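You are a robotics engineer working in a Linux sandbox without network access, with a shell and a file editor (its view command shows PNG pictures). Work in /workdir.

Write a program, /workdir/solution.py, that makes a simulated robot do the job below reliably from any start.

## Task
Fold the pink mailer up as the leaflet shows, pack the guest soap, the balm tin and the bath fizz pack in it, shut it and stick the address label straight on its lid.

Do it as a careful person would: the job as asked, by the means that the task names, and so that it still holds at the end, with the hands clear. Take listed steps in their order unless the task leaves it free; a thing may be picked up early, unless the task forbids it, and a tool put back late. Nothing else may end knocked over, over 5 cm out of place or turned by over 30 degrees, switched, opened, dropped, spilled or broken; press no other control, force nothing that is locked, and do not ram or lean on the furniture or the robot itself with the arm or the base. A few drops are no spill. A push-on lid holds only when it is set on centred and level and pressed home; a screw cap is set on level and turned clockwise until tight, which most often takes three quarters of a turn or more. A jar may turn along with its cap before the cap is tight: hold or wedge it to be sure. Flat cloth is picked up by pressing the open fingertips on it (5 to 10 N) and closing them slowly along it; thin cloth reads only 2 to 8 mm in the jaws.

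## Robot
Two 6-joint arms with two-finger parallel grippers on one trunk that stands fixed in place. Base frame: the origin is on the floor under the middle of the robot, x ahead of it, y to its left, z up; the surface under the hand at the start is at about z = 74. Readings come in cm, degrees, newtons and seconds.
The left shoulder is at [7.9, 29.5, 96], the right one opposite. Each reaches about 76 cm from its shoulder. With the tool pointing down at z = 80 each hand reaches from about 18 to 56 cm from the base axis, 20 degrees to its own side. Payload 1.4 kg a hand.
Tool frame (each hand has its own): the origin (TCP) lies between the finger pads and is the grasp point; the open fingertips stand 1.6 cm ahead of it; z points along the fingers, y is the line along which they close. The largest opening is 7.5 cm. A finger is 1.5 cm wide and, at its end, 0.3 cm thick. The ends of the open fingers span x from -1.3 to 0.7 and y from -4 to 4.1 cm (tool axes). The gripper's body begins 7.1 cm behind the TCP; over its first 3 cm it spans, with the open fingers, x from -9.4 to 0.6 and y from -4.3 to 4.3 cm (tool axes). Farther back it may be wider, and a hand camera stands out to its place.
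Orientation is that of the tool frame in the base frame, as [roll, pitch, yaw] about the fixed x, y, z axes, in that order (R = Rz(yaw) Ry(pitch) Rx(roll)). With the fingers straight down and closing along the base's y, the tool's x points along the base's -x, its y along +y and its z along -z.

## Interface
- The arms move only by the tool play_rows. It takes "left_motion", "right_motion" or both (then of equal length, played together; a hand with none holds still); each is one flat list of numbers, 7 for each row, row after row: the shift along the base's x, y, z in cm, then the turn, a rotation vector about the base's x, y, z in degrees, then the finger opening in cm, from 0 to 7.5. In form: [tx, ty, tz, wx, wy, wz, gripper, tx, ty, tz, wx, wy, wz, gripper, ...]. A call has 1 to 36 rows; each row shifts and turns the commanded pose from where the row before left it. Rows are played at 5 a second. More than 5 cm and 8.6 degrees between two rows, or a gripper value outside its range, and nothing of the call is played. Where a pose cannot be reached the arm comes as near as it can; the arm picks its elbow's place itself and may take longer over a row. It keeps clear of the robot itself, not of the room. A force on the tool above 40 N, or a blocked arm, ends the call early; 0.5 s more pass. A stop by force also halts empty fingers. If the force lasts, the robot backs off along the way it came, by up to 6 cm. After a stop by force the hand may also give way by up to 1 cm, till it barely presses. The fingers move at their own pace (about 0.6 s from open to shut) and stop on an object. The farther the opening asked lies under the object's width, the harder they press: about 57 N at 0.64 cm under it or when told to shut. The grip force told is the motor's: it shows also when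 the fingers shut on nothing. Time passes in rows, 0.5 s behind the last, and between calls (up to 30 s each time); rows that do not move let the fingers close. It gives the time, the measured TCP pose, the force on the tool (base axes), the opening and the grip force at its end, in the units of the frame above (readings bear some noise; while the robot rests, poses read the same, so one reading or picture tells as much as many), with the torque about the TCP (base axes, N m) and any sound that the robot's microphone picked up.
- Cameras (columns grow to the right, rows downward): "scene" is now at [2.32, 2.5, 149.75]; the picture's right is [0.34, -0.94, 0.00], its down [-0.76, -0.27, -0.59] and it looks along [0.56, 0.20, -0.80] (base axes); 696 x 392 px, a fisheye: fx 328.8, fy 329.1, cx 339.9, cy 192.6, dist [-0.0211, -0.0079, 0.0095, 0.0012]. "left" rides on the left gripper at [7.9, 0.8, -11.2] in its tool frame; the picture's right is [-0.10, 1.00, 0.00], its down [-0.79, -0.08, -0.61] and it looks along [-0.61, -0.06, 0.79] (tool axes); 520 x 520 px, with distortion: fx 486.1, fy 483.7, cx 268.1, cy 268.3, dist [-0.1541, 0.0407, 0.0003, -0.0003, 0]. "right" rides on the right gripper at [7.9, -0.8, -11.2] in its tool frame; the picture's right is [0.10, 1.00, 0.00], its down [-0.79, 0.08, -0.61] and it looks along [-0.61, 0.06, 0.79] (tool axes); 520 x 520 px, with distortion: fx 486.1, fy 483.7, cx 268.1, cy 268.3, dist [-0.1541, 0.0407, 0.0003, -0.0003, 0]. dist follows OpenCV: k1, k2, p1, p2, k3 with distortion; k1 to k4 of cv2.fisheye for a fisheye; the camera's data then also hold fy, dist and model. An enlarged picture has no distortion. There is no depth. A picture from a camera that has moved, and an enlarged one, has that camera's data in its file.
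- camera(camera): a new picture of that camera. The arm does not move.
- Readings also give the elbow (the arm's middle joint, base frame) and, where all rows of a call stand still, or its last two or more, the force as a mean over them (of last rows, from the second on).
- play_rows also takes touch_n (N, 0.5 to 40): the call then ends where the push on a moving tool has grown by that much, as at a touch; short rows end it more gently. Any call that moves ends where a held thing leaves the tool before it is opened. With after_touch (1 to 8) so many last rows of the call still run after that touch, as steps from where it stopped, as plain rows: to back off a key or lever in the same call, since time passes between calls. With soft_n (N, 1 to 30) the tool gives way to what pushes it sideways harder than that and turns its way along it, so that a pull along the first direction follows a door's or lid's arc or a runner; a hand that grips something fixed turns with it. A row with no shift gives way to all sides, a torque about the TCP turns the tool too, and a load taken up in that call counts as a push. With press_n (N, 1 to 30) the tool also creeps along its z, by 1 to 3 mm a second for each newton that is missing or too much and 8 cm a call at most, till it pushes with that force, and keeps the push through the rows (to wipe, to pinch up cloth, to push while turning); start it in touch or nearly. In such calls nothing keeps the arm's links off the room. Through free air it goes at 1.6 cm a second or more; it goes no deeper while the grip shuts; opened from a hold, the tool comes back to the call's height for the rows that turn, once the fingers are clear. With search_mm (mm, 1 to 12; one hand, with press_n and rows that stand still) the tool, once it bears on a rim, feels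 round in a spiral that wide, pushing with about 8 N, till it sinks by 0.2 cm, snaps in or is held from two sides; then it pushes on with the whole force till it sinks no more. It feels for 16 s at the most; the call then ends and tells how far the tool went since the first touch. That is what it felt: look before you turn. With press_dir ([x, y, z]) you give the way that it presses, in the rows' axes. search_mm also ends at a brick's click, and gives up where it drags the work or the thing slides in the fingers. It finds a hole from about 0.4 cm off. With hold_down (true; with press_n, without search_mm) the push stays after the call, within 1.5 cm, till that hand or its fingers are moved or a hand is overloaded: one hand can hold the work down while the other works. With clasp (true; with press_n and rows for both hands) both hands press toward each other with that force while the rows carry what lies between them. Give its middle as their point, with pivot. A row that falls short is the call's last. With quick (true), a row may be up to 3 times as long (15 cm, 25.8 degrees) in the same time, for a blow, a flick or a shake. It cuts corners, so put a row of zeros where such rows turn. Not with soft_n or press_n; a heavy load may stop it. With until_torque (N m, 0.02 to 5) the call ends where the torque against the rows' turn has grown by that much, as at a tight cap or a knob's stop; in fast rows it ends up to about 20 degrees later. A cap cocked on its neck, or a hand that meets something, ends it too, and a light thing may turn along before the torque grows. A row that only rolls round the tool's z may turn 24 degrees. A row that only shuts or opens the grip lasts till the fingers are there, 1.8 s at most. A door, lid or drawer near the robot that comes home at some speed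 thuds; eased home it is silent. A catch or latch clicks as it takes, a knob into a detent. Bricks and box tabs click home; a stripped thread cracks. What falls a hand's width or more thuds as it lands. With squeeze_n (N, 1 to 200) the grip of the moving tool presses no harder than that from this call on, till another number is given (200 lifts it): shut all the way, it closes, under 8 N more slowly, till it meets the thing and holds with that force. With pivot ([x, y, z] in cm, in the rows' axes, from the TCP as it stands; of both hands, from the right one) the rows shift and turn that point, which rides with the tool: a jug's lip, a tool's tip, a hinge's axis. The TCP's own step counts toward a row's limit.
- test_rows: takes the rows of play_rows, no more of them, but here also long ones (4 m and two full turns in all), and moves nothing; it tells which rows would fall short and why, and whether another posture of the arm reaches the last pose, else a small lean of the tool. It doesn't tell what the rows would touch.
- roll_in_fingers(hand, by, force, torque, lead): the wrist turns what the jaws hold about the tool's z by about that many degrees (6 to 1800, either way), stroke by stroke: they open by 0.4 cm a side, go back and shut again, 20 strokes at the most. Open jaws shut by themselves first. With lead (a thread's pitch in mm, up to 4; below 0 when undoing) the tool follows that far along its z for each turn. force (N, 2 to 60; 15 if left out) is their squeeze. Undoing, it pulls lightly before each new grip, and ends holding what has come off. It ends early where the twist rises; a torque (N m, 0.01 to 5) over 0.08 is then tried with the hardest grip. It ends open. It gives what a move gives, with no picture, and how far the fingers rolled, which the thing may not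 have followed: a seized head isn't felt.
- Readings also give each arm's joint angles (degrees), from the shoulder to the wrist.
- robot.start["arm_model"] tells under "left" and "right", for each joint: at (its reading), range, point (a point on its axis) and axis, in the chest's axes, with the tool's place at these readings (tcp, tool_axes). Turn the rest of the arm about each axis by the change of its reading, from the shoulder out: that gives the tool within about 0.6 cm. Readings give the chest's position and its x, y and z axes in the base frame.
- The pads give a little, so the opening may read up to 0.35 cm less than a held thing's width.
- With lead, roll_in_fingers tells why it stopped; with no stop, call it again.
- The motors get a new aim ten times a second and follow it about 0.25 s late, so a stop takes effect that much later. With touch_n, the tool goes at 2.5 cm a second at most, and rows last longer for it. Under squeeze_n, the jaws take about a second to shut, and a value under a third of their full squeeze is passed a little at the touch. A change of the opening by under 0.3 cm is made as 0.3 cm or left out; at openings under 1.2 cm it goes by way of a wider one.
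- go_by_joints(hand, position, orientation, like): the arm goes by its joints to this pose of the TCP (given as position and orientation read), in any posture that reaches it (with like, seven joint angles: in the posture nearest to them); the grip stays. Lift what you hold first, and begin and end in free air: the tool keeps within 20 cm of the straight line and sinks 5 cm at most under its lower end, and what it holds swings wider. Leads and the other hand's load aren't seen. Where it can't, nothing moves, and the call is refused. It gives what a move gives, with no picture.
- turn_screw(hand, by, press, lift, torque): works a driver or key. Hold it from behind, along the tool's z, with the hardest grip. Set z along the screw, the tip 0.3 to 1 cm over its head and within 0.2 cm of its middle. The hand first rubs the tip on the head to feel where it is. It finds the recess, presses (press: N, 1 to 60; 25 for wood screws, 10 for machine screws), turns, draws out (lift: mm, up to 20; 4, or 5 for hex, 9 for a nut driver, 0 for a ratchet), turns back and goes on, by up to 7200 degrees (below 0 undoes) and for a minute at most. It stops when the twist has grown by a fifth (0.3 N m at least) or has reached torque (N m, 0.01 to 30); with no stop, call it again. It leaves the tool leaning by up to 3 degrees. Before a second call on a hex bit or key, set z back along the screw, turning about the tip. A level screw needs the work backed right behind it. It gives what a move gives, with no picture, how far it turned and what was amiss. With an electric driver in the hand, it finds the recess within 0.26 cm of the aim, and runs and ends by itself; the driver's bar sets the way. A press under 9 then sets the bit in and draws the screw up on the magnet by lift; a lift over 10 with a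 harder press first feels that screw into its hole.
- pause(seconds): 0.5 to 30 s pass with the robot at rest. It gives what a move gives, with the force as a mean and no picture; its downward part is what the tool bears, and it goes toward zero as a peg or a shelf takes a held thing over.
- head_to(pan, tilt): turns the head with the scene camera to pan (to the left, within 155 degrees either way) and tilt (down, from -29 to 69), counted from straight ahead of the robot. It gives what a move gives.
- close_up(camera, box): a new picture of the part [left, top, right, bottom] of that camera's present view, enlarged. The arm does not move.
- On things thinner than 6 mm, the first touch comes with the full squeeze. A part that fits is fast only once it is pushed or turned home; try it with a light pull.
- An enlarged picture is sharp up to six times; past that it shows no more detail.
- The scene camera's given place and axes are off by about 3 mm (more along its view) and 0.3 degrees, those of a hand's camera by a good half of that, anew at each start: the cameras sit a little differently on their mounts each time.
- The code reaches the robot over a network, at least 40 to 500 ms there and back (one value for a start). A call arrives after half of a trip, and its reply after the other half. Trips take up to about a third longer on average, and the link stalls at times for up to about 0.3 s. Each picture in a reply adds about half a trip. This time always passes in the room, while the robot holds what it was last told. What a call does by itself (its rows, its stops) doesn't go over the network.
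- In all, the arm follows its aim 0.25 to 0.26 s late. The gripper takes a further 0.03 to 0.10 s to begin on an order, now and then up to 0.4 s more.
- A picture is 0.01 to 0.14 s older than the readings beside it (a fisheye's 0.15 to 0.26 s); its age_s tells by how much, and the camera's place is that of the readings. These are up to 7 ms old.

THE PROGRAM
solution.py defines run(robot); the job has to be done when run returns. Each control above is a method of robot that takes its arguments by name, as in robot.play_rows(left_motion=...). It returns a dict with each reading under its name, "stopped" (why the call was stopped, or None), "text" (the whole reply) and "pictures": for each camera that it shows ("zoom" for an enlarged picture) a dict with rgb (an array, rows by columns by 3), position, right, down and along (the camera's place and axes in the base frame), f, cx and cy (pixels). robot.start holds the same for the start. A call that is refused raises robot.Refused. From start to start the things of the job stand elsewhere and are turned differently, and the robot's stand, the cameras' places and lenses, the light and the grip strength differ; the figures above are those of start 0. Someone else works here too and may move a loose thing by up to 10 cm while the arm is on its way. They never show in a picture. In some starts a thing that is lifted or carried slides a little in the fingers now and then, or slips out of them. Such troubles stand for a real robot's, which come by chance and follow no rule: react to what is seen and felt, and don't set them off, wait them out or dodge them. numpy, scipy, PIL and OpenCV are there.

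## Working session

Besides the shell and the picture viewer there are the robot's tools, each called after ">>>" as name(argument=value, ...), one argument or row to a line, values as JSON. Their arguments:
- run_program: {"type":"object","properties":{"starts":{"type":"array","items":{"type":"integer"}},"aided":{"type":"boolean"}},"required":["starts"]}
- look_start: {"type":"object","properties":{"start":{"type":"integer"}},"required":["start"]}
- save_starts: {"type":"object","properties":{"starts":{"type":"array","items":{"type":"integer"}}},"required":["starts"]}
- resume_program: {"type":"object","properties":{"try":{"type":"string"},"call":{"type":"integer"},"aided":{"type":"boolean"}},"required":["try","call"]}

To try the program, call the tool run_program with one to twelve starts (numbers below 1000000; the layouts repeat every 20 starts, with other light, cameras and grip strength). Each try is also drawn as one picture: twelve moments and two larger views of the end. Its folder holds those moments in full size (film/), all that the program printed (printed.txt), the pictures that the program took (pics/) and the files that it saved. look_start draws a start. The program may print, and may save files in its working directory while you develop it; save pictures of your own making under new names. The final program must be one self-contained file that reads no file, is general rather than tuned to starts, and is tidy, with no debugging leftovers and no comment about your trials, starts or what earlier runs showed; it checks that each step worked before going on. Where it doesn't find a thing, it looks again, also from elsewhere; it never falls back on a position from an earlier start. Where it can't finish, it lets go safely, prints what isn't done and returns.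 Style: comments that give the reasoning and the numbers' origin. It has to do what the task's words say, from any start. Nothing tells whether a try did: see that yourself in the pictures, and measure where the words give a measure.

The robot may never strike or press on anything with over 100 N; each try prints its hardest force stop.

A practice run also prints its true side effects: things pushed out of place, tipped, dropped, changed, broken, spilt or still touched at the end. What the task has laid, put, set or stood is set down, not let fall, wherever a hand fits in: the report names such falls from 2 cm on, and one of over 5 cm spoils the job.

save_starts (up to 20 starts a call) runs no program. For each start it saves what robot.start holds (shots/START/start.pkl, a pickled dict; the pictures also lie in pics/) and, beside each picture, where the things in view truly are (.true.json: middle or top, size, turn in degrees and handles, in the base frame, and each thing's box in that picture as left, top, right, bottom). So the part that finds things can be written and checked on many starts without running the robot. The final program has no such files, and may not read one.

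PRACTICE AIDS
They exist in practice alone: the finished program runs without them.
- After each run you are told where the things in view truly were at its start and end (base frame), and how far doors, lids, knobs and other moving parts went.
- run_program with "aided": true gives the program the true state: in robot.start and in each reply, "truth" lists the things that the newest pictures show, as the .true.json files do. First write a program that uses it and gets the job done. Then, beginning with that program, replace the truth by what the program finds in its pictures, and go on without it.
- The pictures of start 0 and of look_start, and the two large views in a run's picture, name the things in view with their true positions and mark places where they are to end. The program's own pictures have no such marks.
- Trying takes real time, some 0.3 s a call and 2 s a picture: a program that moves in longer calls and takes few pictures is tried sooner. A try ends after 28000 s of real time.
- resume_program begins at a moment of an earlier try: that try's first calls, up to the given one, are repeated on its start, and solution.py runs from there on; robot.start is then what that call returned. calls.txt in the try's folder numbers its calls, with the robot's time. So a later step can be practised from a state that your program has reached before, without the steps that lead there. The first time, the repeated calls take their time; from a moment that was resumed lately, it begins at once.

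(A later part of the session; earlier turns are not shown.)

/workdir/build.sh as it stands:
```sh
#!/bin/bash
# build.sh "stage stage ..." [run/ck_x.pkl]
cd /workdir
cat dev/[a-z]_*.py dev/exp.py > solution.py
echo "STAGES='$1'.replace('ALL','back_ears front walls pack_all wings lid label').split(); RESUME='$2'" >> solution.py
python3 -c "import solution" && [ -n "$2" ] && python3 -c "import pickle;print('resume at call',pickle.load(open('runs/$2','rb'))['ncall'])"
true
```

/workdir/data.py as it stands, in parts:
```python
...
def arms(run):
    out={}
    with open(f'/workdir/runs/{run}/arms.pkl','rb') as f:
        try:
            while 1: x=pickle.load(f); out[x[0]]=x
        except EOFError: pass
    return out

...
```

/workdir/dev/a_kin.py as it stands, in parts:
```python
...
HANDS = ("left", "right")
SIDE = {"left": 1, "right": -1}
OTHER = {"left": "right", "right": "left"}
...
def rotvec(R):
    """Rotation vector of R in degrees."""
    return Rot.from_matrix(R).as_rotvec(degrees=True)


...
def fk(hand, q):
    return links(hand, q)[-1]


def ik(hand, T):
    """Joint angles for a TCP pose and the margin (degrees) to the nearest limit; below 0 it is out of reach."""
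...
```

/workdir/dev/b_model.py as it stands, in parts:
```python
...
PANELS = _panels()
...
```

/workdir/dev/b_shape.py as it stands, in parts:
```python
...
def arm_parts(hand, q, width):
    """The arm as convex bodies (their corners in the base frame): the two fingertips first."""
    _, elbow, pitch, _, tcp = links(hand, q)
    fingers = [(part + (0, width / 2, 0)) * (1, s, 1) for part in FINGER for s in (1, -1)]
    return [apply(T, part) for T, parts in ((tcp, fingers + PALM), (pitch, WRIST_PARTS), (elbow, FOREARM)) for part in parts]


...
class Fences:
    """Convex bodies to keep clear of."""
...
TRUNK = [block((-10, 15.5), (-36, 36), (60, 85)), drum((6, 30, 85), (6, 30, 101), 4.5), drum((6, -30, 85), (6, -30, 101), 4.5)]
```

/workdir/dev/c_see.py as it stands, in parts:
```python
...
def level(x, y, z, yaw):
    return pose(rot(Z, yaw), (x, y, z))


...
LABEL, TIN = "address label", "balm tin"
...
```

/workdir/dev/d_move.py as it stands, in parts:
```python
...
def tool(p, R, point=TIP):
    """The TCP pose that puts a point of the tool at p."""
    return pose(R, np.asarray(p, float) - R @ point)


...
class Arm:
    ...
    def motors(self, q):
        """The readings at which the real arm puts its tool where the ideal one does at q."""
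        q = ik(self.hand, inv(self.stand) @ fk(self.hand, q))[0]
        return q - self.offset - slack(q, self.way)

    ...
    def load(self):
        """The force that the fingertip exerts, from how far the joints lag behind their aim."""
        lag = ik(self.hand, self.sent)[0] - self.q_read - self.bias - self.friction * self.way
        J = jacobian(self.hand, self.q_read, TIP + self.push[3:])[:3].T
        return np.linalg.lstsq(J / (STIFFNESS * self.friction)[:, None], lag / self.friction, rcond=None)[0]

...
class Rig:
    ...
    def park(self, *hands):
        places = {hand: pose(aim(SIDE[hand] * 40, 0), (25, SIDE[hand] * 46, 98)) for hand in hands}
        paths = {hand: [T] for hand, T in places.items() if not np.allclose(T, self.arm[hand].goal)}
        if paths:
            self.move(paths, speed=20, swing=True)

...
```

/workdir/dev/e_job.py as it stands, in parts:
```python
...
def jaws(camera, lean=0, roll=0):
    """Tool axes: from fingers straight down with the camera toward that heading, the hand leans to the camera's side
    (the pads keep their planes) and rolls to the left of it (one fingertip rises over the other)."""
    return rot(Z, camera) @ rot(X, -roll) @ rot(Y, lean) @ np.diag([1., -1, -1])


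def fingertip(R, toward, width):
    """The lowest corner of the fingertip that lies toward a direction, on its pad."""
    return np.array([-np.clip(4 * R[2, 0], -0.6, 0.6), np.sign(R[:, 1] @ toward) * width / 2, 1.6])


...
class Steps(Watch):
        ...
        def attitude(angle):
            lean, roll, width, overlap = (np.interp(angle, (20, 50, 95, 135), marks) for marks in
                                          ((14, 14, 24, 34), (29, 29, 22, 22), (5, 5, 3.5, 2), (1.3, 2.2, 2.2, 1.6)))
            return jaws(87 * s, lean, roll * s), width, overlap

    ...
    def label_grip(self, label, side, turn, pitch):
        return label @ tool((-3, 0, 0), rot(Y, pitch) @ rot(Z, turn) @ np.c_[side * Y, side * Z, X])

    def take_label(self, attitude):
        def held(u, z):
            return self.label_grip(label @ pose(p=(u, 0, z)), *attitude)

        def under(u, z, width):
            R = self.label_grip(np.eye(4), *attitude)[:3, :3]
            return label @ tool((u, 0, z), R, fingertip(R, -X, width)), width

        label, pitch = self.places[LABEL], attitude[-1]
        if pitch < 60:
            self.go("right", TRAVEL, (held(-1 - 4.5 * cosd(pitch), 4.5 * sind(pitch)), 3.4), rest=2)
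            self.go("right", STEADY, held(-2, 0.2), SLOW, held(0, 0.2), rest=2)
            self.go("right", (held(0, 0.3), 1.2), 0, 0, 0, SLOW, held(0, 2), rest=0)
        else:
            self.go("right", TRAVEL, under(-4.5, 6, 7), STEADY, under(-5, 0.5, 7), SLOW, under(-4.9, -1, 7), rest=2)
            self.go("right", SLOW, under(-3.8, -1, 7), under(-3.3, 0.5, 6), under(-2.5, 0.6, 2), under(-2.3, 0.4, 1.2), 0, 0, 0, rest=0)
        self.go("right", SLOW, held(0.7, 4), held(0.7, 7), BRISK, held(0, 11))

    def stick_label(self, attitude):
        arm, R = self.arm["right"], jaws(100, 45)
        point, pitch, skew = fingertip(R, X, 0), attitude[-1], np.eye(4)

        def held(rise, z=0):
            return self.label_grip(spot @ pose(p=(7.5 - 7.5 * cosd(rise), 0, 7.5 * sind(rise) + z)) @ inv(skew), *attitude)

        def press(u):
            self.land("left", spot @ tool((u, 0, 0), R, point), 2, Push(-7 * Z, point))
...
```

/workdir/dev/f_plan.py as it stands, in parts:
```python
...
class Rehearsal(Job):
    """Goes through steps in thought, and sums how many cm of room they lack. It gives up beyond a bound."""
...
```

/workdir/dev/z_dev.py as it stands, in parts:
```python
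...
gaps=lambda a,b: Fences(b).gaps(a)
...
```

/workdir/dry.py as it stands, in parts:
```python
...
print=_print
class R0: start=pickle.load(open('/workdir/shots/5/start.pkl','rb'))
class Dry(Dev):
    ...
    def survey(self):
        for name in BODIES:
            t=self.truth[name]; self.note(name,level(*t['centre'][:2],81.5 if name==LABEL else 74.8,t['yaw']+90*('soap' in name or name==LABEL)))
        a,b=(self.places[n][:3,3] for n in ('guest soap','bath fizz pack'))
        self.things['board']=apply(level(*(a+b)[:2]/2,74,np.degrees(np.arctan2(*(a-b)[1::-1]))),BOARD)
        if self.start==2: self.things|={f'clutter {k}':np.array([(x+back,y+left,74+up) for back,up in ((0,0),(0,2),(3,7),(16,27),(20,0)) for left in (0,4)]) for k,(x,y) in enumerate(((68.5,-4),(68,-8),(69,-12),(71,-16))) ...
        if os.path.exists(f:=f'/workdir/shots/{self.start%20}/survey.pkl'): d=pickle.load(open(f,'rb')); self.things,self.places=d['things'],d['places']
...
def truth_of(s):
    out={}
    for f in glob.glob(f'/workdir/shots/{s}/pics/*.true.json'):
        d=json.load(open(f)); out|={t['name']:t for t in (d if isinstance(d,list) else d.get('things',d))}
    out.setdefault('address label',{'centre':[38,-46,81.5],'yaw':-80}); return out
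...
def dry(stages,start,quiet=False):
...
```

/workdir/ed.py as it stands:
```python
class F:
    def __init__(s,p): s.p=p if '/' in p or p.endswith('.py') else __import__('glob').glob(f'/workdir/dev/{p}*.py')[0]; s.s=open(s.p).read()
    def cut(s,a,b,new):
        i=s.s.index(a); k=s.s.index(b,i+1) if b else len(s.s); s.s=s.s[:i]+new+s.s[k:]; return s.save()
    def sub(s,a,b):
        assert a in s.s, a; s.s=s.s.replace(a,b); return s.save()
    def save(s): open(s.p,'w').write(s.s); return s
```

```bash
cd /workdir; cat > /tmp/l6b.py <<'E'
exec(open('/workdir/dry.py').read().split("CK=None")[0])
j=Dry(R0); j.park(*HANDS); j.truth=truth_of(6); j.box=level(48,1,74,0); j.start=6; j.survey(); j.angles.update({k:90 for k in PANELS})
print(j.places[LABEL])
label=j.places[LABEL]
for side in (1,-1):
  for turn in range(-60,91,15):
    for pitch in (65,77,88):
      row=[]
      for v in (0,1.5):
        R = j.label_grip(np.eye(4), side,turn,pitch)[:3, :3]
        for w in (7,4):
          T=label @ tool((-4.9,v,-1), R, fingertip(R, -X, w)); q,m=ik('right',T)
          g=Fences(TRUNK).gaps(arm_parts('right',q,w))
          row.append(f"{m:4.0f} {g[:,0].min():.1f}[{g[:,0].argmin()}] {g[:,2].min():.1f}")
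      if m>0: print(side,turn,pitch,' | '.join(row))
E
python3 /tmp/l6b.py
```

```text
[[  0.91   0.42   0.    23.6 ]
 [ -0.42   0.91   0.   -27.4 ]
 [  0.     0.     1.    81.5 ]
 [  0.     0.     0.     1.  ]]
1 15 77    4 -2.3[3] 1.3 |    2 -2.3[3] 0.3 |    4 -1.6[3] 1.5 |    2 -1.6[3] 0.4
1 15 88   12 -1.5[3] 2.6 |    9 -1.5[3] 2.4 |   12 -0.9[3] 2.8 |    9 -0.9[3] 2.6
1 30 88   11 -3.0[5] 2.7 |    8 -3.0[5] 2.4 |    9 -3.0[5] 2.8 |    6 -3.0[5] 2.6
1 45 77    9 -4.2[5] 2.3 |    7 -4.2[6] 1.7 |    6 -3.6[5] 2.6 |    4 -4.1[6] 2.1
1 45 88   15 -3.8[5] 3.0 |   12 -3.8[5] 2.6 |   12 -3.6[5] 3.2 |   10 -3.8[6] 2.9
1 60 65   17 -3.8[5] 0.2 |   16 -4.5[6] -1.0 |   13 -3.2[5] 0.9 |   12 -3.8[6] -0.4
1 60 77   20 -3.3[5] 2.3 |   19 -3.9[6] 1.8 |   17 -2.7[5] 2.9 |   15 -3.3[6] 2.2
1 60 88   24 -3.7[5] 3.0 |   21 -3.9[6] 2.7 |   21 -3.3[5] 3.5 |   18 -3.8[6] 3.0
1 75 65   29 -3.5[5] 0.7 |   31 -4.2[6] -0.6 |   25 -2.9[5] 0.6 |   27 -3.5[6] -0.8
1 75 77   31 -3.0[5] 2.9 |   32 -3.6[6] 2.0 |   27 -2.4[5] 3.3 |   29 -3.0[6] 2.0
1 75 88   34 -3.3[5] 3.2 |   33 -3.7[6] 3.0 |   29 -2.6[5] 3.7 |   30 -3.2[6] 3.2
1 90 65   18 -2.8[5] 2.8 |   22 -3.4[6] 1.6 |   20 -2.2[5] 2.2 |   23 -2.7[6] 1.0
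1 90 77   20 -2.8[5] 4.8 |   23 -3.3[6] 3.5 |   22 -2.1[5] 4.4 |   25 -2.7[6] 3.0
1 90 88   22 -2.6[5] 4.6 |   25 -3.2[6] 4.5 |   24 -2.0[5] 4.8 |   27 -2.5[8] 4.6
-1 -60 65   12 2.2[2] 9.3 |   13 2.2[2] 9.3 |    9 2.8[2] 10.3 |   10 2.8[2] 10.3
-1 -60 77   13 2.8[2] 9.4 |   13 2.8[2] 9.4 |   10 3.4[2] 10.4 |   11 3.4[2] 10.4
-1 -60 88   12 3.1[0] 9.4 |   13 3.1[0] 9.4 |    9 3.7[0] 10.5 |   10 3.7[0] 10.5
-1 -45 65   25 1.3[2] 7.2 |   26 1.3[2] 6.8 |   23 1.9[2] 8.6 |   24 1.9[2] 8.2
-1 -45 77   25 2.0[2] 8.7 |   26 2.0[2] 8.0 |   23 2.7[2] 10.0 |   24 2.7[2] 9.3
-1 -45 88   24 2.9[2] 9.4 |   24 2.9[2] 9.4 |   22 3.5[2] 10.4 |   22 3.5[2] 10.4
-1 -30 65   38 0.2[4] 3.5 |   38 0.2[4] 2.8 |   36 0.9[4] 4.8 |   37 0.9[4] 4.2
-1 -30 77   38 1.3[2] 5.7 |   38 1.3[2] 4.6 |   36 2.0[2] 6.6 |   36 2.0[2] 5.7
-1 -30 88   35 2.4[2] 8.4 |   35 2.4[2] 7.0 |   33 3.0[2] 9.0 |   34 3.0[2] 7.8
-1 -15 65   27 -0.5[4] 0.6 |   26 -0.5[4] -0.4 |   30 -0.0[4] 1.6 |   29 -0.0[4] 0.9
-1 -15 77   30 0.6[2] 3.9 |   29 0.6[2] 2.6 |   33 1.3[2] 4.5 |   32 1.3[2] 3.2
-1 -15 88   35 1.7[2] 6.8 |   33 1.7[2] 5.4 |   38 2.3[2] 7.3 |   36 2.3[2] 6.0
-1 0 65   16 -0.8[2] 0.2 |   15 -0.8[2] -1.2 |   19 -0.2[2] 0.5 |   18 -0.2[2] -0.7
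-1 0 77   21 0.4[2] 3.3 |   19 0.4[2] 1.9 |   23 0.9[2] 3.5 |   22 0.9[2] 2.1
-1 0 88   26 1.3[2] 6.2 |   24 1.3[2] 4.8 |   29 1.9[2] 6.4 |   27 1.9[2] 5.0
-1 15 65    7 -1.2[2] 1.2 |    5 -1.2[2] -0.1 |    9 -0.5[2] 1.3 |    7 -0.5[2] -0.1
-1 15 77   12 -0.0[2] 3.9 |   10 -0.0[2] 2.4 |   14 0.5[2] 3.8 |   12 0.5[2] 2.3
-1 15 88   19 0.9[2] 5.7 |   17 0.9[2] 4.8 |   21 1.5[2] 6.2 |   18 1.5[2] 4.7
-1 30 77    6 -0.7[2] 2.0 |    4 -0.7[2] 1.1 |    6 -0.1[2] 2.1 |    4 -0.1[2] 1.1
-1 30 88   13 0.3[2] 4.5 |   11 0.3[2] 4.1 |   13 0.8[2] 5.2 |   11 0.8[2] 4.4
-1 45 88   11 -0.4[2] 3.7 |    8 -0.4[2] 3.2 |   10 -0.1[4] 4.3 |    7 -0.1[4] 2.9
-1 60 77   -9 -2.0[4] 2.3 |  -14 -2.0[4] 1.1 |    6 -2.0[4] 2.2 |    2 -2.0[4] 0.8
-1 60 88   -1 -1.5[4] 3.2 |   -4 -1.5[4] 2.9 |   11 -1.2[4] 3.7 |    9 -1.2[4] 3.2
```

```bash
cd /workdir; cat > /tmp/l6c.py <<'E'
exec(open('/workdir/dry.py').read().split("CK=None")[0])
j=Dry(R0); j.park(*HANDS); j.truth=truth_of(6); j.box=level(44,3,74,0); j.start=6; j.survey(); j.angles.update({k:90 for k in PANELS})
for turn in range(-50,11,10):
    row=[]
    for f,p in (('take_label',77),('stick_label',33),('stick_label',41),('stick_label',49)):
        r=Rehearsal(j,99)
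        try: getattr(r,f)((-1,turn,p)); row.append(' '.join(f'{k}{v:.1f}' for k,v in r.lacks.items() if v>0) or 'OK')
        except NoRoom: row.append('-')
    print(turn,row)
E
DBG=1 python3 /tmp/l6c.py
```

```text
-50 ['-', '-', '-', '-']
-40 ['trunk:take_label0.0 feeder:take_label0.1 reach:take_label0.2', '-', '-', '-']
-30 ['trunk:take_label0.9', 'reach:stick_label0.8 hands:press2.9 hands:stick_label2.9', '-', '-']
-20 ['trunk:take_label1.9', 'hands:press2.1 hands:stick_label2.2', 'hands:press2.5 hands:stick_label2.7', 'hands:press3.6 hands:stick_label3.3']
-10 ['trunk:take_label2.5', 'hands:press1.4 hands:stick_label1.5', 'hands:press2.3 hands:stick_label2.3', 'hands:press3.3 hands:stick_label3.3']
0 ['trunk:take_label2.8', 'hands:press0.6 hands:stick_label0.6', 'hands:press1.7 hands:stick_label1.6', 'hands:press2.8 hands:stick_label2.8']
10 ['trunk:take_label3.2', 'OK', 'hands:press1.1 hands:stick_label1.1', 'hands:press2.4 hands:stick_label2.3']
```

```bash
cd /workdir; PYTHONPATH=. python3 - <<'E'
from ed import F
F('e_').sub("""        arm, R = self.arm["right"], jaws(100, 45)
""","""        arm, R = self.arm["right"], jaws(min(100, 92 + attitude[1]), 45)
""")
E
DBG=1 python3 /tmp/l6c.py; python3 dry.py "survey x_take" 6
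```

```text
-50 ['-', '-', '-', '-']
-40 ['trunk:take_label0.0 feeder:take_label0.1 reach:take_label0.2', '-', '-', '-']
-30 ['trunk:take_label0.9', 'reach:stick_label0.8 hands:stick_label1.4', '-', '-']
-20 ['trunk:take_label1.9', 'OK', 'hands:press0.8 hands:stick_label0.7', 'hands:press1.9 hands:stick_label1.7']
-10 ['trunk:take_label2.5', 'OK', 'hands:press1.2 hands:stick_label1.0', 'hands:press2.3 hands:stick_label2.1']
0 ['trunk:take_label2.8', 'hands:press0.3 hands:stick_label0.2', 'hands:press1.5 hands:stick_label1.4', 'hands:press2.6 hands:stick_label2.5']
10 ['trunk:take_label3.2', 'OK', 'hands:press1.1 hands:stick_label1.1', 'hands:press2.4 hands:stick_label2.3']
   nominal x_take 0.0 {'trunk': 11.9, 'shoulder': 4.0}
   best x_take 5.5 ((-1, np.int64(-20), 77), (-1, np.int64(-20), 33)) {'trunk': 1.9}
(-1, np.int64(-20), 77) (-1, np.int64(-20), 33)
6 survey t=3 
   x_take t=23 cmd trunk=0.3[2]@2 trunk=0.9[2]@2 stuff=0.5[0, 3]@3 joint=4.9[4]@5
```

```bash
cd /workdir; ./build.sh "prepare x_take"
```

```text
(no output)
```

>>> run_program(
  starts=[6],
  aided=true,
)

```text
start 6: the program ran to its end; ended at 73 s after 46 calls; force stops 0; side effects: none; picture: runs/110_start6/film.png
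truly, at the start (base frame, cm): pink mailer middle [23.5, 8.1, 74.1], turned -57.0 degrees; guest soap middle [22.4, 47.4, 75.9], turned -150.0 degrees; pink mailer inside top [23.8, 8.3, 74.3], turned -57.0 degrees; balm tin middle [26.3, 40.7, 75.8], turned -150.0 degrees; bath fizz pack middle [30.3, 34.0, 76.0], turned -150.0 degrees; address label middle [23.6, -27.4, 81.5], turned -115.0 degrees; pink mailer right outer wall middle [29.8, -1.6, 74.1], turned to -0.0 degrees (shut 90.0, open 0.0); pink mailer right wall top middle [31.4, -4.1, 74.1], turned to 0.0 degrees (shut 90.0, open 0.0); pink mailer right front ear middle [22.6, -5.6, 74.1], turned to -0.0 degrees (shut 90.0, open 0.0); pink mailer right back ear middle [36.3, 3.3, 74.1], turned to 0.0 degrees (shut 90.0, open 0.0); pink mailer front wall middle [16.6, 3.5, 74.1], turned to 0.0 degrees (shut 90.0, open 0.0); pink mailer right inner wall middle [33.0, -6.6, 74.1], turned to 0.0 degrees (shut 90.0, open 0.0); pink mailer back wall middle [30.5, 12.6, 74.1], turned to -0.0 degrees (shut 90.0, open 0.0); pink mailer left lid wing middle [32.2, 25.1, 74.1], turned to 0.0 degrees (shut 90.0, open 0.0); pink mailer left back ear middle [24.4, 21.7, 74.1], turned to 0.0 degrees (shut 90.0, open 0.0); gift board middle [26.3, 40.7, 74.4], turned -150.0 degrees
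truly, at the end (base frame, cm): pink mailer middle [23.5, 8.1, 74.1], turned -57.0 degrees; pink mailer inside top [23.8, 8.3, 74.3], turned -57.0 degrees; address label middle [23.6, -27.4, 81.5], turned -115.0 degrees; label feeder middle [27.0, -29.0, 77.7], turned -115.0 degrees; pink mailer right front ear middle [22.6, -5.6, 74.1], turned to -0.0 degrees (shut 90.0, open 0.0); pink mailer right inner wall middle [33.0, -6.6, 74.1], turned to 0.0 degrees (shut 90.0, open 0.0); pink mailer right wall top middle [31.4, -4.1, 74.1], turned to 0.0 degrees (shut 90.0, open 0.0); pink mailer right outer wall middle [29.8, -1.6, 74.1], turned to -0.0 degrees (shut 90.0, open 0.0); pink mailer left lid wing middle [32.2, 25.1, 74.1], turned to 0.0 degrees (shut 90.0, open 0.0); pink mailer front wall middle [16.6, 3.5, 74.1], turned to 0.0 degrees (shut 90.0, open 0.0); pink mailer left back ear middle [24.4, 21.7, 74.1], turned to 0.0 degrees (shut 90.0, open 0.0); pink mailer right back ear middle [36.3, 3.3, 74.1], turned to 0.0 degrees (shut 90.0, open 0.0); pink mailer left outer wall middle [17.2, 17.7, 74.1], turned to -0.0 degrees (shut 90.0, open 0.0); pink mailer tuck flap middle [43.8, 21.2, 74.1], turned to -0.0 degrees (shut 90.0, open 0.0); pink mailer lid middle [37.3, 17.0, 74.1], turned to -0.0 degrees (shut 90.0, open 0.0); mailer leaflet middle [59.8, 34.4, 87.3], turned -75.0 degrees
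truly, parts that move: pink mailer right outer wall turns from 90 (shut) to 0 (open) degrees: -0 at the start, -0 to -0 on the way, -0 at the end; pink mailer right wall top turns from 90 (shut) to 0 (open) degrees: 0 at the start, 0 to 0 on the way, 0 at the end; pink mailer right front ear turns from 90 (shut) to 0 (open) degrees: -0 at the start, -0 to -0 on the way, -0 at the end; pink mailer right back ear turns from 90 (shut) to 0 (open) degrees: 0 at the start, 0 to 0 on the way, 0 at the end; pink mailer front wall turns from 90 (shut) to 0 (open) degrees: 0 at the start, 0 to 0 on the way, 0 at the end; pink mailer right inner wall turns from 90 (shut) to 0 (open) degrees: 0 at the start, 0 to 0 on the way, 0 at the end; pink mailer back wall turns from 90 (shut) to 0 (open) degrees: -0 at the start, -0 to -0 on the way, -0 at the end; pink mailer left lid wing turns from 90 (shut) to 0 (open) degrees: 0 at the start, 0 to 0 on the way, 0 at the end
```

```bash
cd /workdir; cut -c1-240 runs/110_start6/log.txt | tail -30; cat P; ls runs/110_start6/pics | tail
```

```text
left True 135 [-33.  11. 122.  27.  -4. -74.]
left True 164 [ -9.  22. 118.  37. -35. -15.]
left True 157 [-17.  11. 122.  40. -10.  37.]
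left True 107 [-28.  17. 115.  43.  -1.  26.]
left True 173 [-36. -11. 149.  16.  15.  82.]
right True 165 [50. 36. 86. 39.  4. 73.]
right True 193 [36. 41. 88. 42. 34. 26.]
right True 170 [ 44.  30.  95.  46.   9. -28.]
right True 161 [ 52.  41.  78.  56.   1. -21.]
right True 221 [ 61.  16. 120.  19. -18. -76.]
right True 159 [  43.   25.  107.   31.   26. -106.]
31 @ 039 box[-0.9 0.3 0.1] 0/0
== prepare done: call 40 t 58.5
   nominal x_take 0.0 {'trunk': 11.7, 'shoulder': 3.7}
   best x_take 5.9 ((-1, np.int64(-20), 77), (-1, np.int64(-20), 33)) {'trunk': 2.2}
(-1, np.int64(-20), 77) (-1, np.int64(-20), 33)
   !! 41 ["right hand out of reach, approached as far as the arm can: row 27 (row 27: the arm would meet the robot's body; short by 0.7 cm and 0.0 degrees)"]
42 r[-21.7 -30.2 9.5] e[-0.1 0. 2. ] r[0 0 0] f[ 1.8 -3.8 -11.3] w7.2/0 box[-20.5 5.1 0.1] 33/0
<run_path>.Failed: a move ended early: the arm would meet the robot's body x_take take_label go move play
45 @fail 054 box[-20.5 5.1 0.1] 33/0
#!/bin/bash
# P run from to [cols width step] : log lines of calls from..to; montage of the pictures among them
cd /workdir; d=runs/$1; python3 - "$@" <<'F'
import sys,re,json,subprocess
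d='runs/'+sys.argv[1]; a,b=int(sys.argv[2]),int(sys.argv[3]); old={}
for l in open(d+'/log.txt'):
    m=re.match(r'\s*(?:!! |SEE |confirm )?(\d+) ',l)
    new={k:int(v) for k,v in re.findall(r' (\w+)[=~](-?\d+)',l)}
    if m and a<=int(m[1])<=b:
        l=re.sub(r' (\w+)[=~](-?\d+)',lambda x:x[0] if abs(int(x[2])-old.get(x[1],0))>1 else '',l.rstrip()); print(re.sub(r' r\[[-0-9 ]+\]','',l)[:220])
    if new: old=new
fs=[d+'/pics/'+j[1] for j in map(json.loads,open(d+'/truths.jsonl')) if a<=j[0]<=b]
if len(sys.argv)>4: subprocess.run(['python3','mont.py','pics/m.png',sys.argv[4],sys.argv[5],*[f.replace('.json','.png') for f in fs[::int((sys.argv[6:] or [1])[0])]]])
F
046_scene.json
046_scene.png
047_zoom.json
047_zoom.png
048_zoom.json
048_zoom.png
051_right.json
051_right.png
054_zoom.json
054_zoom.png
```

```bash
cd /workdir; python3 - <<'E'
exec(open('/workdir/dry.py').read().split("CK=None")[0])
f=open('runs/110_start6/arms.pkl','rb')
while True:
    try: d=pickle.load(f)
    except EOFError: break
    if d[0]>40:
        a=d[1]['right']; print(d[0],d[3]['places'][LABEL][:3,3],a['offset'],a['bias'],a['friction'],a['way'],a['stand'][:3,3], rotvec(a['stand'][:3,:3]))
        for k,q in (('read',a['q_read']),('goal',a['q']),('sent',ik('right',a['sent'])[0])):
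            P=arm_parts('right',q,7.2)
            print(k,q.round(),Fences(TRUNK).gaps(P)[:7,0].round(1),fk('right',q)[:3,3], P[0][:4].mean(0))
E
cat runs/110_start6/calls.txt | tail -8
```

```text
41 [ 24.06 -27.32  81.47] [ 0.58  0.16 -0.05 -1.74 -2.12 -2.29] [-0.02 -0.1  -0.27 -0.14  0.02 -0.03] [0.24 1.53 1.01 1.6  0.79 0.93] [-0.53  1.    1.   -1.    0.33 -0.58] [ 1.76 -0.21 -0.3 ] [-0.43 -1.1   0.  ]
read [ 36.   6. 139.  50. -17. -21.] [1.5 8.3 1.1 8.4 2.2 9.5 5.2] [ 21.   -27.05  84.71] [ 17.71 -25.9   82.6 ]
goal [ 38.  10. 140.  43. -20. -22.] [2.8 9.7 1.3 9.6 1.3 9.8 4. ] [ 22.36 -26.53  82.92] [ 19.13 -25.6   80.61]
sent [ 36.  11. 141.  43. -17. -22.] [1.4 8.2 0.2 8.3 0.2 8.6 3. ] [ 20.92 -27.18  81.99] [ 17.6  -26.04  79.92]
39 60.3 s close_up
40 60.5 s close_up
41 68.4 s play_rows
42 68.5 s camera
43 69.4 s go_by_joints
44 70.2 s go_by_joints
45 70.4 s close_up
46 73.2 s head_to
```

View /workdir/runs/110_start6/pics/051_right.png

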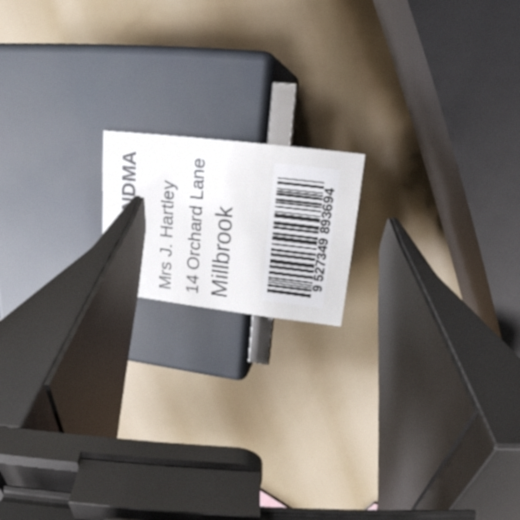

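```bash
cd /workdir; cp -r dev dev_bak_110; PYTHONPATH=. python3 - <<'E'
from ed import F
s=open('dev/e_job.py').read()
a=s.index("    def take_label(self"); head,t=s[:a],s[a:]
t=t.replace("def take_label(self, attitude)","def take_label(self, hand, attitude)").replace("def stick_label(self, attitude)","def stick_label(self, hand, attitude)").replace('"right"','hand').replace('"left"','other')
t=t.replace("arm, R = self.arm[hand], jaws(min(100, 92 + attitude[1]), 45)","arm, other, R = self.arm[hand], OTHER[hand], jaws(-100 * SIDE[hand], 45)")
open('dev/e_job.py','w').write(head+t)
E
cat > /tmp/l6c.py <<'E'
exec(open('/workdir/dry.py').read().split("CK=None")[0])
j=Dry(R0); j.park(*HANDS); j.truth=truth_of(6); j.box=level(44,0,74,0); j.start=6; j.survey(); j.angles.update({k:90 for k in PANELS})
for side in (1,-1):
  for turn in range(-90,1,10):
    row=[]
    for f,p in (('take_label',10),('take_label',25),('take_label',33),('take_label',47),('stick_label',25),('stick_label',33),('stick_label',41)):
        r=Rehearsal(j,99)
        try: getattr(r,f)('left',(side,turn,p)); row.append(' '.join(f'{k[:3]}{v:.1f}' for k,v in r.lacks.items() if v>0) or 'OK')
        except NoRoom: row.append('-')
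    print(side,turn,row)
E
cp runs/110_start6/ck_prepare.pkl shots/6/survey.pkl; python3 /tmp/l6c.py
```

```text
1 -90 ['-', '-', 'fee0.6 tru8.9 tab0.3 rea1.6', 'fee0.7 tru5.8 tab1.9', '-', '-', '-']
1 -80 ['-', 'fee0.0 tru12.5 rea0.1', 'fee0.1 tru10.2', 'fee0.2 tru7.4 tab0.2', '-', '-', '-']
1 -70 ['-', 'tru13.7', 'tru11.3', 'tru8.4', '-', '-', 'rea1.3']
1 -60 ['-', 'tru13.5', 'tru12.4', 'tru8.2', '-', '-', 'OK']
1 -50 ['tru17.2 rea0.5', 'tru13.4', 'tru12.2', 'tru8.3', '-', 'OK', 'OK']
1 -40 ['tru16.8', 'tru13.3', 'tru11.9', 'tru9.1', 'tru0.9', 'OK', 'han0.2']
1 -30 ['tru16.4 sho2.8', 'tru13.3 sho2.8', 'tru11.7 sho2.7', 'tru9.5 sho2.8', 'OK', 'OK', 'han0.6']
1 -20 ['tru16.2 sho6.5', 'tru12.8 sho6.0', 'tru11.8 sho6.6', 'tru9.3 sho6.5', 'OK', 'OK', 'han0.8']
1 -10 ['tru16.1 sho9.4', 'tru12.6 sho10.0', 'tru11.7 sho10.4', 'tru9.4 sho12.2', 'OK', 'han0.1', 'han1.3']
1 0 ['tru16.0 sho12.5', 'tru12.5 sho16.0', 'tru11.6 sho17.4', '-', 'OK', 'han0.8', 'han1.9']
-1 -90 ['fee4.6 tru10.0', 'fee4.4 tru4.3 tab1.3 rea1.0', '-', '-', '-', '-', '-']
-1 -80 ['fee3.8 tru9.8', 'fee3.6 tru6.0 tab0.6', '-', '-', '-', '-', '-']
-1 -70 ['fee2.7 tru10.4 rea1.0', 'fee2.5 tru4.6', 'fee2.4 tru3.7 tab0.3 rea0.6', '-', '-', '-', 'tab2.3 rea0.5']
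-1 -60 ['fee1.7 tru10.0 rea1.9', 'fee1.6 tru6.3', 'fee1.7 tru6.0 rea0.0', '-', '-', 'tab0.8 rea1.2', 'tab0.9']
-1 -50 ['-', 'fee0.6 tru9.8', 'fee0.6 tru9.3 rea0.2', '-', '-', 'OK', 'OK']
-1 -40 ['tru13.4 rea1.5', 'tru11.8', 'tru10.2 rea1.0', '-', '-', 'OK', 'rea0.1']
-1 -30 ['tru16.1', 'tru11.9', '-', '-', 'tru1.5 rea0.8', 'OK', 'rea1.5']
-1 -20 ['tru16.1 sho2.2', 'tru13.2 sho3.1 rea1.9', '-', '-', 'tru0.3', 'rea1.9', '-']
-1 -10 ['tru15.4 sho7.7', '-', '-', '-', '-', '-', '-']
-1 0 ['tru15.9 sho12.7 rea1.1', '-', '-', '-', '-', '-', '-']
```

```bash
cd /workdir; sed -i "s/(('take_label',10),('take_label',25),('take_label',33),('take_label',47),/(('take_label',61),('take_label',70),('take_label',80),('take_label',90),/" /tmp/l6c.py; python3 /tmp/l6c.py
```

```text
1 -90 ['fee0.6 tru1.2 tab1.9', 'fee0.5 tab2.7', 'fee0.8 tab3.4', 'fee2.0 tab3.8', '-', '-', '-']
1 -80 ['fee0.1 tru1.8', 'fee0.1 tru0.6 tab0.6', 'fee0.4 tab1.2', 'fee1.6 tab1.6', '-', '-', '-']
1 -70 ['tru2.2', 'tru1.1', 'OK', 'fee1.1', '-', '-', 'rea1.3']
1 -60 ['tru3.1', 'tru1.1', 'OK', 'fee0.8', '-', '-', 'OK']
1 -50 ['tru4.5', 'tru1.4', 'tru0.5', 'fee0.4', '-', 'OK', 'OK']
1 -40 ['tru4.9', 'tru2.6', 'tru0.5', 'fee0.1 rea1.0', 'tru0.9', 'OK', 'han0.2']
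1 -30 ['tru5.3 sho2.3', 'tru3.8 sho0.8', '-', '-', 'OK', 'OK', 'han0.6']
1 -20 ['tru6.0 sho5.2', '-', '-', '-', 'OK', 'OK', 'han0.8']
1 -10 ['-', '-', '-', '-', 'OK', 'han0.1', 'han1.3']
1 0 ['-', '-', '-', '-', 'OK', 'han0.8', 'han1.9']
-1 -90 ['-', '-', '-', '-', '-', '-', '-']
-1 -80 ['-', '-', '-', '-', '-', '-', '-']
-1 -70 ['-', '-', '-', '-', '-', '-', 'tab2.3 rea0.5']
-1 -60 ['-', '-', '-', '-', '-', 'tab0.8 rea1.2', 'tab0.9']
-1 -50 ['-', '-', '-', '-', '-', 'OK', 'OK']
-1 -40 ['-', '-', '-', '-', '-', 'OK', 'rea0.1']
-1 -30 ['-', '-', '-', '-', 'tru1.5 rea0.8', 'OK', 'rea1.5']
-1 -20 ['-', '-', '-', '-', 'tru0.3', 'rea1.9', '-']
-1 -10 ['-', '-', '-', '-', '-', '-', '-']
-1 0 ['-', '-', '-', '-', '-', '-', '-']
```

```bash
cd /workdir; cat > /tmp/l6b.py <<'E'
exec(open('/workdir/dry.py').read().split("CK=None")[0])
j=Dry(R0); j.park(*HANDS); j.truth=truth_of(6); j.box=level(48,1,74,0); j.start=6; j.survey(); j.angles.update({k:90 for k in PANELS})
label=level(23.6,-27.4,81.5,-25)
for hand,side in (('left',1),('right',-1)):
  for turn in range(-80,-30,10):
    for pitch in (60,70,78):
      row=[]
      for v in (-1.4,0,1):
        R = j.label_grip(np.eye(4), side,turn,pitch)[:3, :3]
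        for w in (7,):
          T=label @ tool((-4.9,v,-1), R, fingertip(R, -X, w)); q,m=ik(hand,T)
          g=Fences(TRUNK).gaps(arm_parts(hand,q,w))
          row.append(f"{m:4.0f} {g[:,0].min():.1f}[{g[:,0].argmin()}] {g[:,2].min():.1f}")
      if m>0: print(hand,turn,pitch,' | '.join(row), q.round())
E
python3 /tmp/l6b.py; python3 - <<'E'
exec(open('/workdir/dry.py').read().split("CK=None")[0])
import glob
label=level(23.6,-27.4,81.5,-25)
j=Dry(R0)
for f in sorted(glob.glob('runs/10[5-7]_*/ck_prepare.pkl')+glob.glob('runs/10[5-7]_*/ck_survey.pkl')):
    d=pickle.load(open(f,'rb')); out=[]
    for hand,side,turn in (('left',1,-60),('right',-1,-30)):
        a=j.arm[hand]; a.__dict__.update(d['_arm'][hand])
        R = j.label_grip(np.eye(4), side,turn,78)[:3, :3]
        T=label @ tool((-4.9,0,-1), R, fingertip(R, -X, 7)); q,m=ik(hand,T)
        out.append(Fences(TRUNK).gaps(arm_parts(hand,a.motors(q),7))[:,0].min().round(1))
    print(f[5:17],*out,end=' | ')
E
```

```text
left -80 60   31 -0.0[3] 8.2 |   30 0.4[5] 9.3 |   29 0.8[5] 10.1 [-63.  52. 110. -59. -47.  40.]
left -80 70   35 0.5[5] 8.4 |   34 1.0[5] 9.4 |   33 1.4[5] 10.2 [-61.  53. 106. -55. -49.  31.]
left -80 78   38 1.9[5] 8.6 |   37 2.4[5] 9.6 |   36 2.9[5] 10.3 [-61.  54. 103. -52. -51.  25.]
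left -70 60   46 -0.3[3] 7.0 |   45 0.1[3] 8.4 |   44 0.5[3] 9.4 [-66.  46. 110. -44. -37.  45.]
left -70 70   49 0.3[3] 7.6 |   48 0.8[3] 8.9 |   47 1.2[5] 9.8 [-64.  47. 105. -37. -41.  38.]
left -70 78   46 1.0[5] 8.2 |   44 1.5[5] 9.2 |   44 1.9[5] 10.0 [-63.  49. 100. -31. -44.  33.]
left -60 60   60 -0.8[3] 4.8 |   58 -0.3[3] 6.2 |   58 0.0[3] 7.1 [-69.  42. 107. -30. -27.  48.]
left -60 70   58 0.4[3] 5.4 |   57 0.9[3] 6.7 |   56 1.2[3] 7.7 [-67.  44. 101. -21. -32.  42.]
left -60 78   52 0.6[3] 6.2 |   52 1.1[3] 7.4 |   51 1.6[3] 8.2 [-65.  46.  95. -14. -37.  38.]
left -50 60   62 -1.3[3] 2.6 |   67 -0.9[5] 3.9 |   68 -0.6[5] 4.9 [-72.  41. 102. -17. -17.  49.]
left -50 70   50 0.2[3] 3.3 |   55 0.7[3] 4.6 |   58 1.0[3] 5.5 [-70.  44.  94.  -6. -23.  44.]
left -50 78   40 0.6[3] 4.2 |   45 1.1[3] 5.4 |   48 1.4[3] 6.2 [-68.  47.  87.   2. -28.  41.]
left -40 60   49 -1.5[3] 0.6 |   55 -1.1[3] 1.8 |   58 -0.8[3] 2.8 [-75.  42.  94.  -4.  -7.  48.]
left -40 70   36 -0.4[3] 1.5 |   42 0.1[3] 2.7 |   45 0.5[3] 3.6 [-72.  46.  84.   8. -14.  44.]
left -40 78   26 0.5[3] 2.4 |   31 1.0[3] 3.5 |   34 1.4[3] 4.3 [-70.  50.  75.  18. -20.  42.]
right -70 60    5 2.1[2] 8.5 |    2 2.6[2] 9.3 |    0 3.1[2] 10.0 [ 43.  62. 101.  88. -30.  21.]
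right -70 70    6 2.3[0] 8.5 |    3 2.9[0] 9.4 |    1 3.3[0] 10.1 [ 42.  62. 100.  87. -28.  11.]
right -70 78    7 2.4[0] 8.6 |    4 3.0[0] 9.4 |    2 3.4[0] 10.1 [ 41.  63.  99.  86. -26.   3.]
right -60 60   14 1.4[2] 8.4 |   11 2.0[2] 9.3 |    9 2.4[2] 10.0 [ 46.  52. 109.  79. -32.  16.]
right -60 70   15 1.8[2] 8.5 |   12 2.4[2] 9.3 |   10 2.8[2] 10.0 [ 43.  52. 108.  78. -29.   6.]
right -60 78   15 2.2[2] 8.5 |   13 2.8[2] 9.4 |   11 3.3[2] 10.0 [ 42.  53. 107.  77. -26.  -2.]
right -50 60   23 0.7[2] 6.8 |   20 1.3[2] 8.1 |   18 1.7[2] 9.1 [ 47.  42. 117.  70. -32.  12.]
right -50 70   24 1.3[2] 7.8 |   21 1.8[2] 9.0 |   19 2.3[2] 9.9 [ 44.  42. 116.  69. -28.   1.]
right -50 78   24 1.8[2] 8.5 |   21 2.4[2] 9.3 |   19 2.8[2] 10.0 [ 42.  43. 115.  69. -25.  -7.]
right -40 60   31 -0.1[4] 4.1 |   29 0.5[4] 5.4 |   28 0.9[4] 6.4 [ 49.  32. 125.  60. -33.   7.]
right -40 70   32 0.7[2] 5.3 |   30 1.3[2] 6.5 |   28 1.7[2] 7.4 [ 45.  32. 124.  60. -28.  -4.]
right -40 78   32 1.3[2] 6.8 |   29 1.9[2] 7.7 |   28 2.3[2] 8.5 [ 42.  33. 123.  60. -24. -11.]
105_start0/c 1.6 1.1 | 105_start1/c 1.5 1.0 | 105_start15/ 1.6 1.3 | 105_start17/ 1.5 1.2 | 105_start3/c 2.3 0.9 | 105_start5/c 1.5 0.7 | 105_start8/c 1.6 1.1 | 105_start9/c 1.8 0.6 | 106_start0/c 1.7 1.1 | 106_start10/ 1.9 0.8 | 106_start12/ 1.9 1.0 | 106_start13/ 1.6 1.3 | 106_start17/ 1.5 1.2 | 106_start4/c 2.0 1.0 | 106_start7/c 1.3 0.9 | 107_start0/c 1.6 1.0 | 107_start13/ 1.6 1.3 | 107_start14/ 2.1 1.2 | 107_start16/ 1.9 1.0 | 107_start17/ 1.6 1.2 | 107_start18/ 1.4 0.7 | 107_start4/c 2.1 1.0 | 
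```

```bash
cd /workdir; sed -n '/def label_grip/,$p' dev_bak_107/e_job.py; cat /tmp/lab2.py; ./Q 107_start0 "lid done" 0 30 | cut -c1-200
```

```text
    def label_grip(self, label, side, turn, pitch):
        return label @ tool((-3, 0, 0), rot(Y, pitch) @ rot(Z, turn) @ np.c_[side * Y, side * Z, X])

    def take_label(self, attitude):
        def held(u, z):
            return self.label_grip(label @ pose(p=(u, 0, z)), *attitude)

        label = self.places[LABEL]
        self.go("right", TRAVEL, (held(-5, 2), 3.4), rest=2)
        if not isinstance(self, Rehearsal): JOB[0] and (record('hover', self.zoom(label[:3, 3], 9), hiding=self.hiding(), guess=label, wood=self.wood['scene']), record('hover', self.hand_view('right'), guess=label, wood=self.wood['right']))  #dev
        self.go("right", STEADY, held(-2, 0), SLOW, held(0, 0), rest=2)
        self.go("right", (held(0, 0.3), 1.2), 0, 0, 0, SLOW, held(0, 2), held(0.7, 4), held(0.7, 7), BRISK, held(0, 11))

    def stick_label(self, attitude):
        spot, arm, R = self.box @ LABEL_SPOT, self.arm["right"], jaws(100, 45)
        point, pitch, skew = fingertip(R, X, 0), attitude[-1], np.eye(4)

        def held(rise, z=0):
            return self.label_grip(spot @ pose(p=(7.5 - 7.5 * cosd(rise), 0, 7.5 * sind(rise) + z)) @ inv(skew), *attitude)

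        def press(u):
            self.land("left", spot @ tool((u, 0, 0), R, point), 2, Push(-7 * Z, point))

        for _ in range(3):
            self.go("right", CARRY, held(pitch, 6), STEADY, held(pitch, 3))
            moved, spot = self.look(), self.box @ LABEL_SPOT
            if moved < 1:
                break
        expected = arm.now @ inv(self.label_grip(np.eye(4), *attitude[:2], 0))
        skew = inv(expected) @ self.confirm("scene", LABEL, expected)
        self.go("right", SLOW, held(pitch, 1.5), *map(held, np.linspace(pitch, 5, 4)))
        press(2.5)
        self.go("right", SLOW, (held(5, 0.3), 1.4), 1.4, pose(p=-3.7 * spot[:3, 0]) @ held(5, 0.3), rest=0)
        self.go("right", BRISK, raised(arm.goal, 3), rest=0)
        self.park("right")
        self.let_go("left")
        press(-2.2)
        self.let_go("left", raised(self.arm["left"].now, 8))
        self.park("left")
        self.look()
        self.places[LABEL] = self.confirm("scene", LABEL, self.box @ LABEL_SPOT)
exec(open('/workdir/data.py').read())
ims=[]
for d in seen('107_*','thing'):
    if d.name!=LABEL or d.stage!='label': continue
    place,share=d.result
    t=d.truth.get(d.name); tr=np.array(t['centre'])+(*d.e0[:2],0)
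    print(d.run,d.n,round(share,2),'seen',between(d.guess,place)[[0,1,2,5]].round(1),'true',(tr-d.guess[:3,3]).round(1),round(t['yaw']+90+d.e0[2]-yaw_of(d.guess),1),t['at']==d.n, 'on box',apply(inv(d.tbox),t['centre']).round(1),round(t['yaw']+90-yaw_of(d.tbox)))
    im=d.view.rgb.copy()
    outline(im,d.view,apply(d.guess,COLOURED[d.name]),(0,0,255)); outline(im,d.view,apply(place,COLOURED[d.name]),(255,0,0))
    ims.append(im)
sheet(ims,6,300)
--- 107_start0  
```

```bash
cd /workdir; python3 /tmp/lab2.py
```

```text
107_start0 374 0.83 seen [0. 0. 0. 0.] true [-0.   0.3 -0. ] 0.4 True on box [ -5.6 -38.3   7.5] 9
107_start0 382 0.78 seen [-0.7  0.1  0.5  0. ] true [ 0.   0.1 -0.2] -0.5 True on box [ 0.7 -1.3 10.6] -1
107_start0 396 0.79 seen [ 0.9 -0.1  0.  -2.5] true [ 1.  -0.1 -0. ] -2.1 True on box [ 1.2 -1.9  5.4] -2
107_start14 387 0.8 seen [-0.   0.   0.  -0.5] true [-0.1  0.4  0. ] -0.5 True on box [-11.  -40.4   7.5] -14
107_start14 395 0.79 seen [-0.6 -0.1  0.4  1.3] true [-0.   0.1 -0.2] -1.2 True on box [ 0.5 -1.5 10.1] 0
107_start14 409 0.77 seen [ 1.2 -0.2  0.  -4. ] true [ 0.9 -0.1  0.1] -3.5 True on box [ 1.2 -2.   5.5] -3
107_start16 363 0.81 seen [-0. -0.  0.  0.] true [ 0.1  0.3 -0. ] 0.5 True on box [-21.9 -42.3   7.5] 24
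107_start16 371 0.68 seen [-0.  -0.8  0.1 -1.3] true [ 0.8 -0.8 -0.6] -1.3 True on box [ 1.1 -2.9 10.1] -1
107_start16 385 0.78 seen [ 0.9 -0.4  0.  -0.5] true [ 0.9 -0.4  0.1] -0.2 True on box [ 1.2 -2.1  5.5] -1
107_start18 407 0.81 seen [ 0. -0.  0.  0.] true [0.1 0.2 0. ] 0.7 True on box [ -7.6 -41.3   7.5] -31
107_start18 417 0.74 seen [-1.1 -0.1  0.8  0. ] true [-0.2 -0.  -0.4] 0.3 True on box [ 0.4 -2.2 10.4] 3
107_start18 431 0.75 seen [ 1.1 -0.5  0.   1. ] true [ 0.8 -0.5  0.1] 2.2 True on box [ 1.2 -2.3  5.5] 2
107_start4 350 0.79 seen [0. 0. 0. 0.] true [0.1 0.2 0. ] -0.3 True on box [ -7.6 -46.4   7.5] 6
107_start4 358 0.67 seen [-0.7  0.1  0.4  0.8] true [ 0.1  0.3 -0.4] -0.9 True on box [ 1.  -1.3 10.3] 0
107_start4 372 0.78 seen [ 1.1 -0.2  0.  -4. ] true [ 0.9 -0.1  0.1] -4.1 True on box [ 1.4 -1.9  5.5] -4
```

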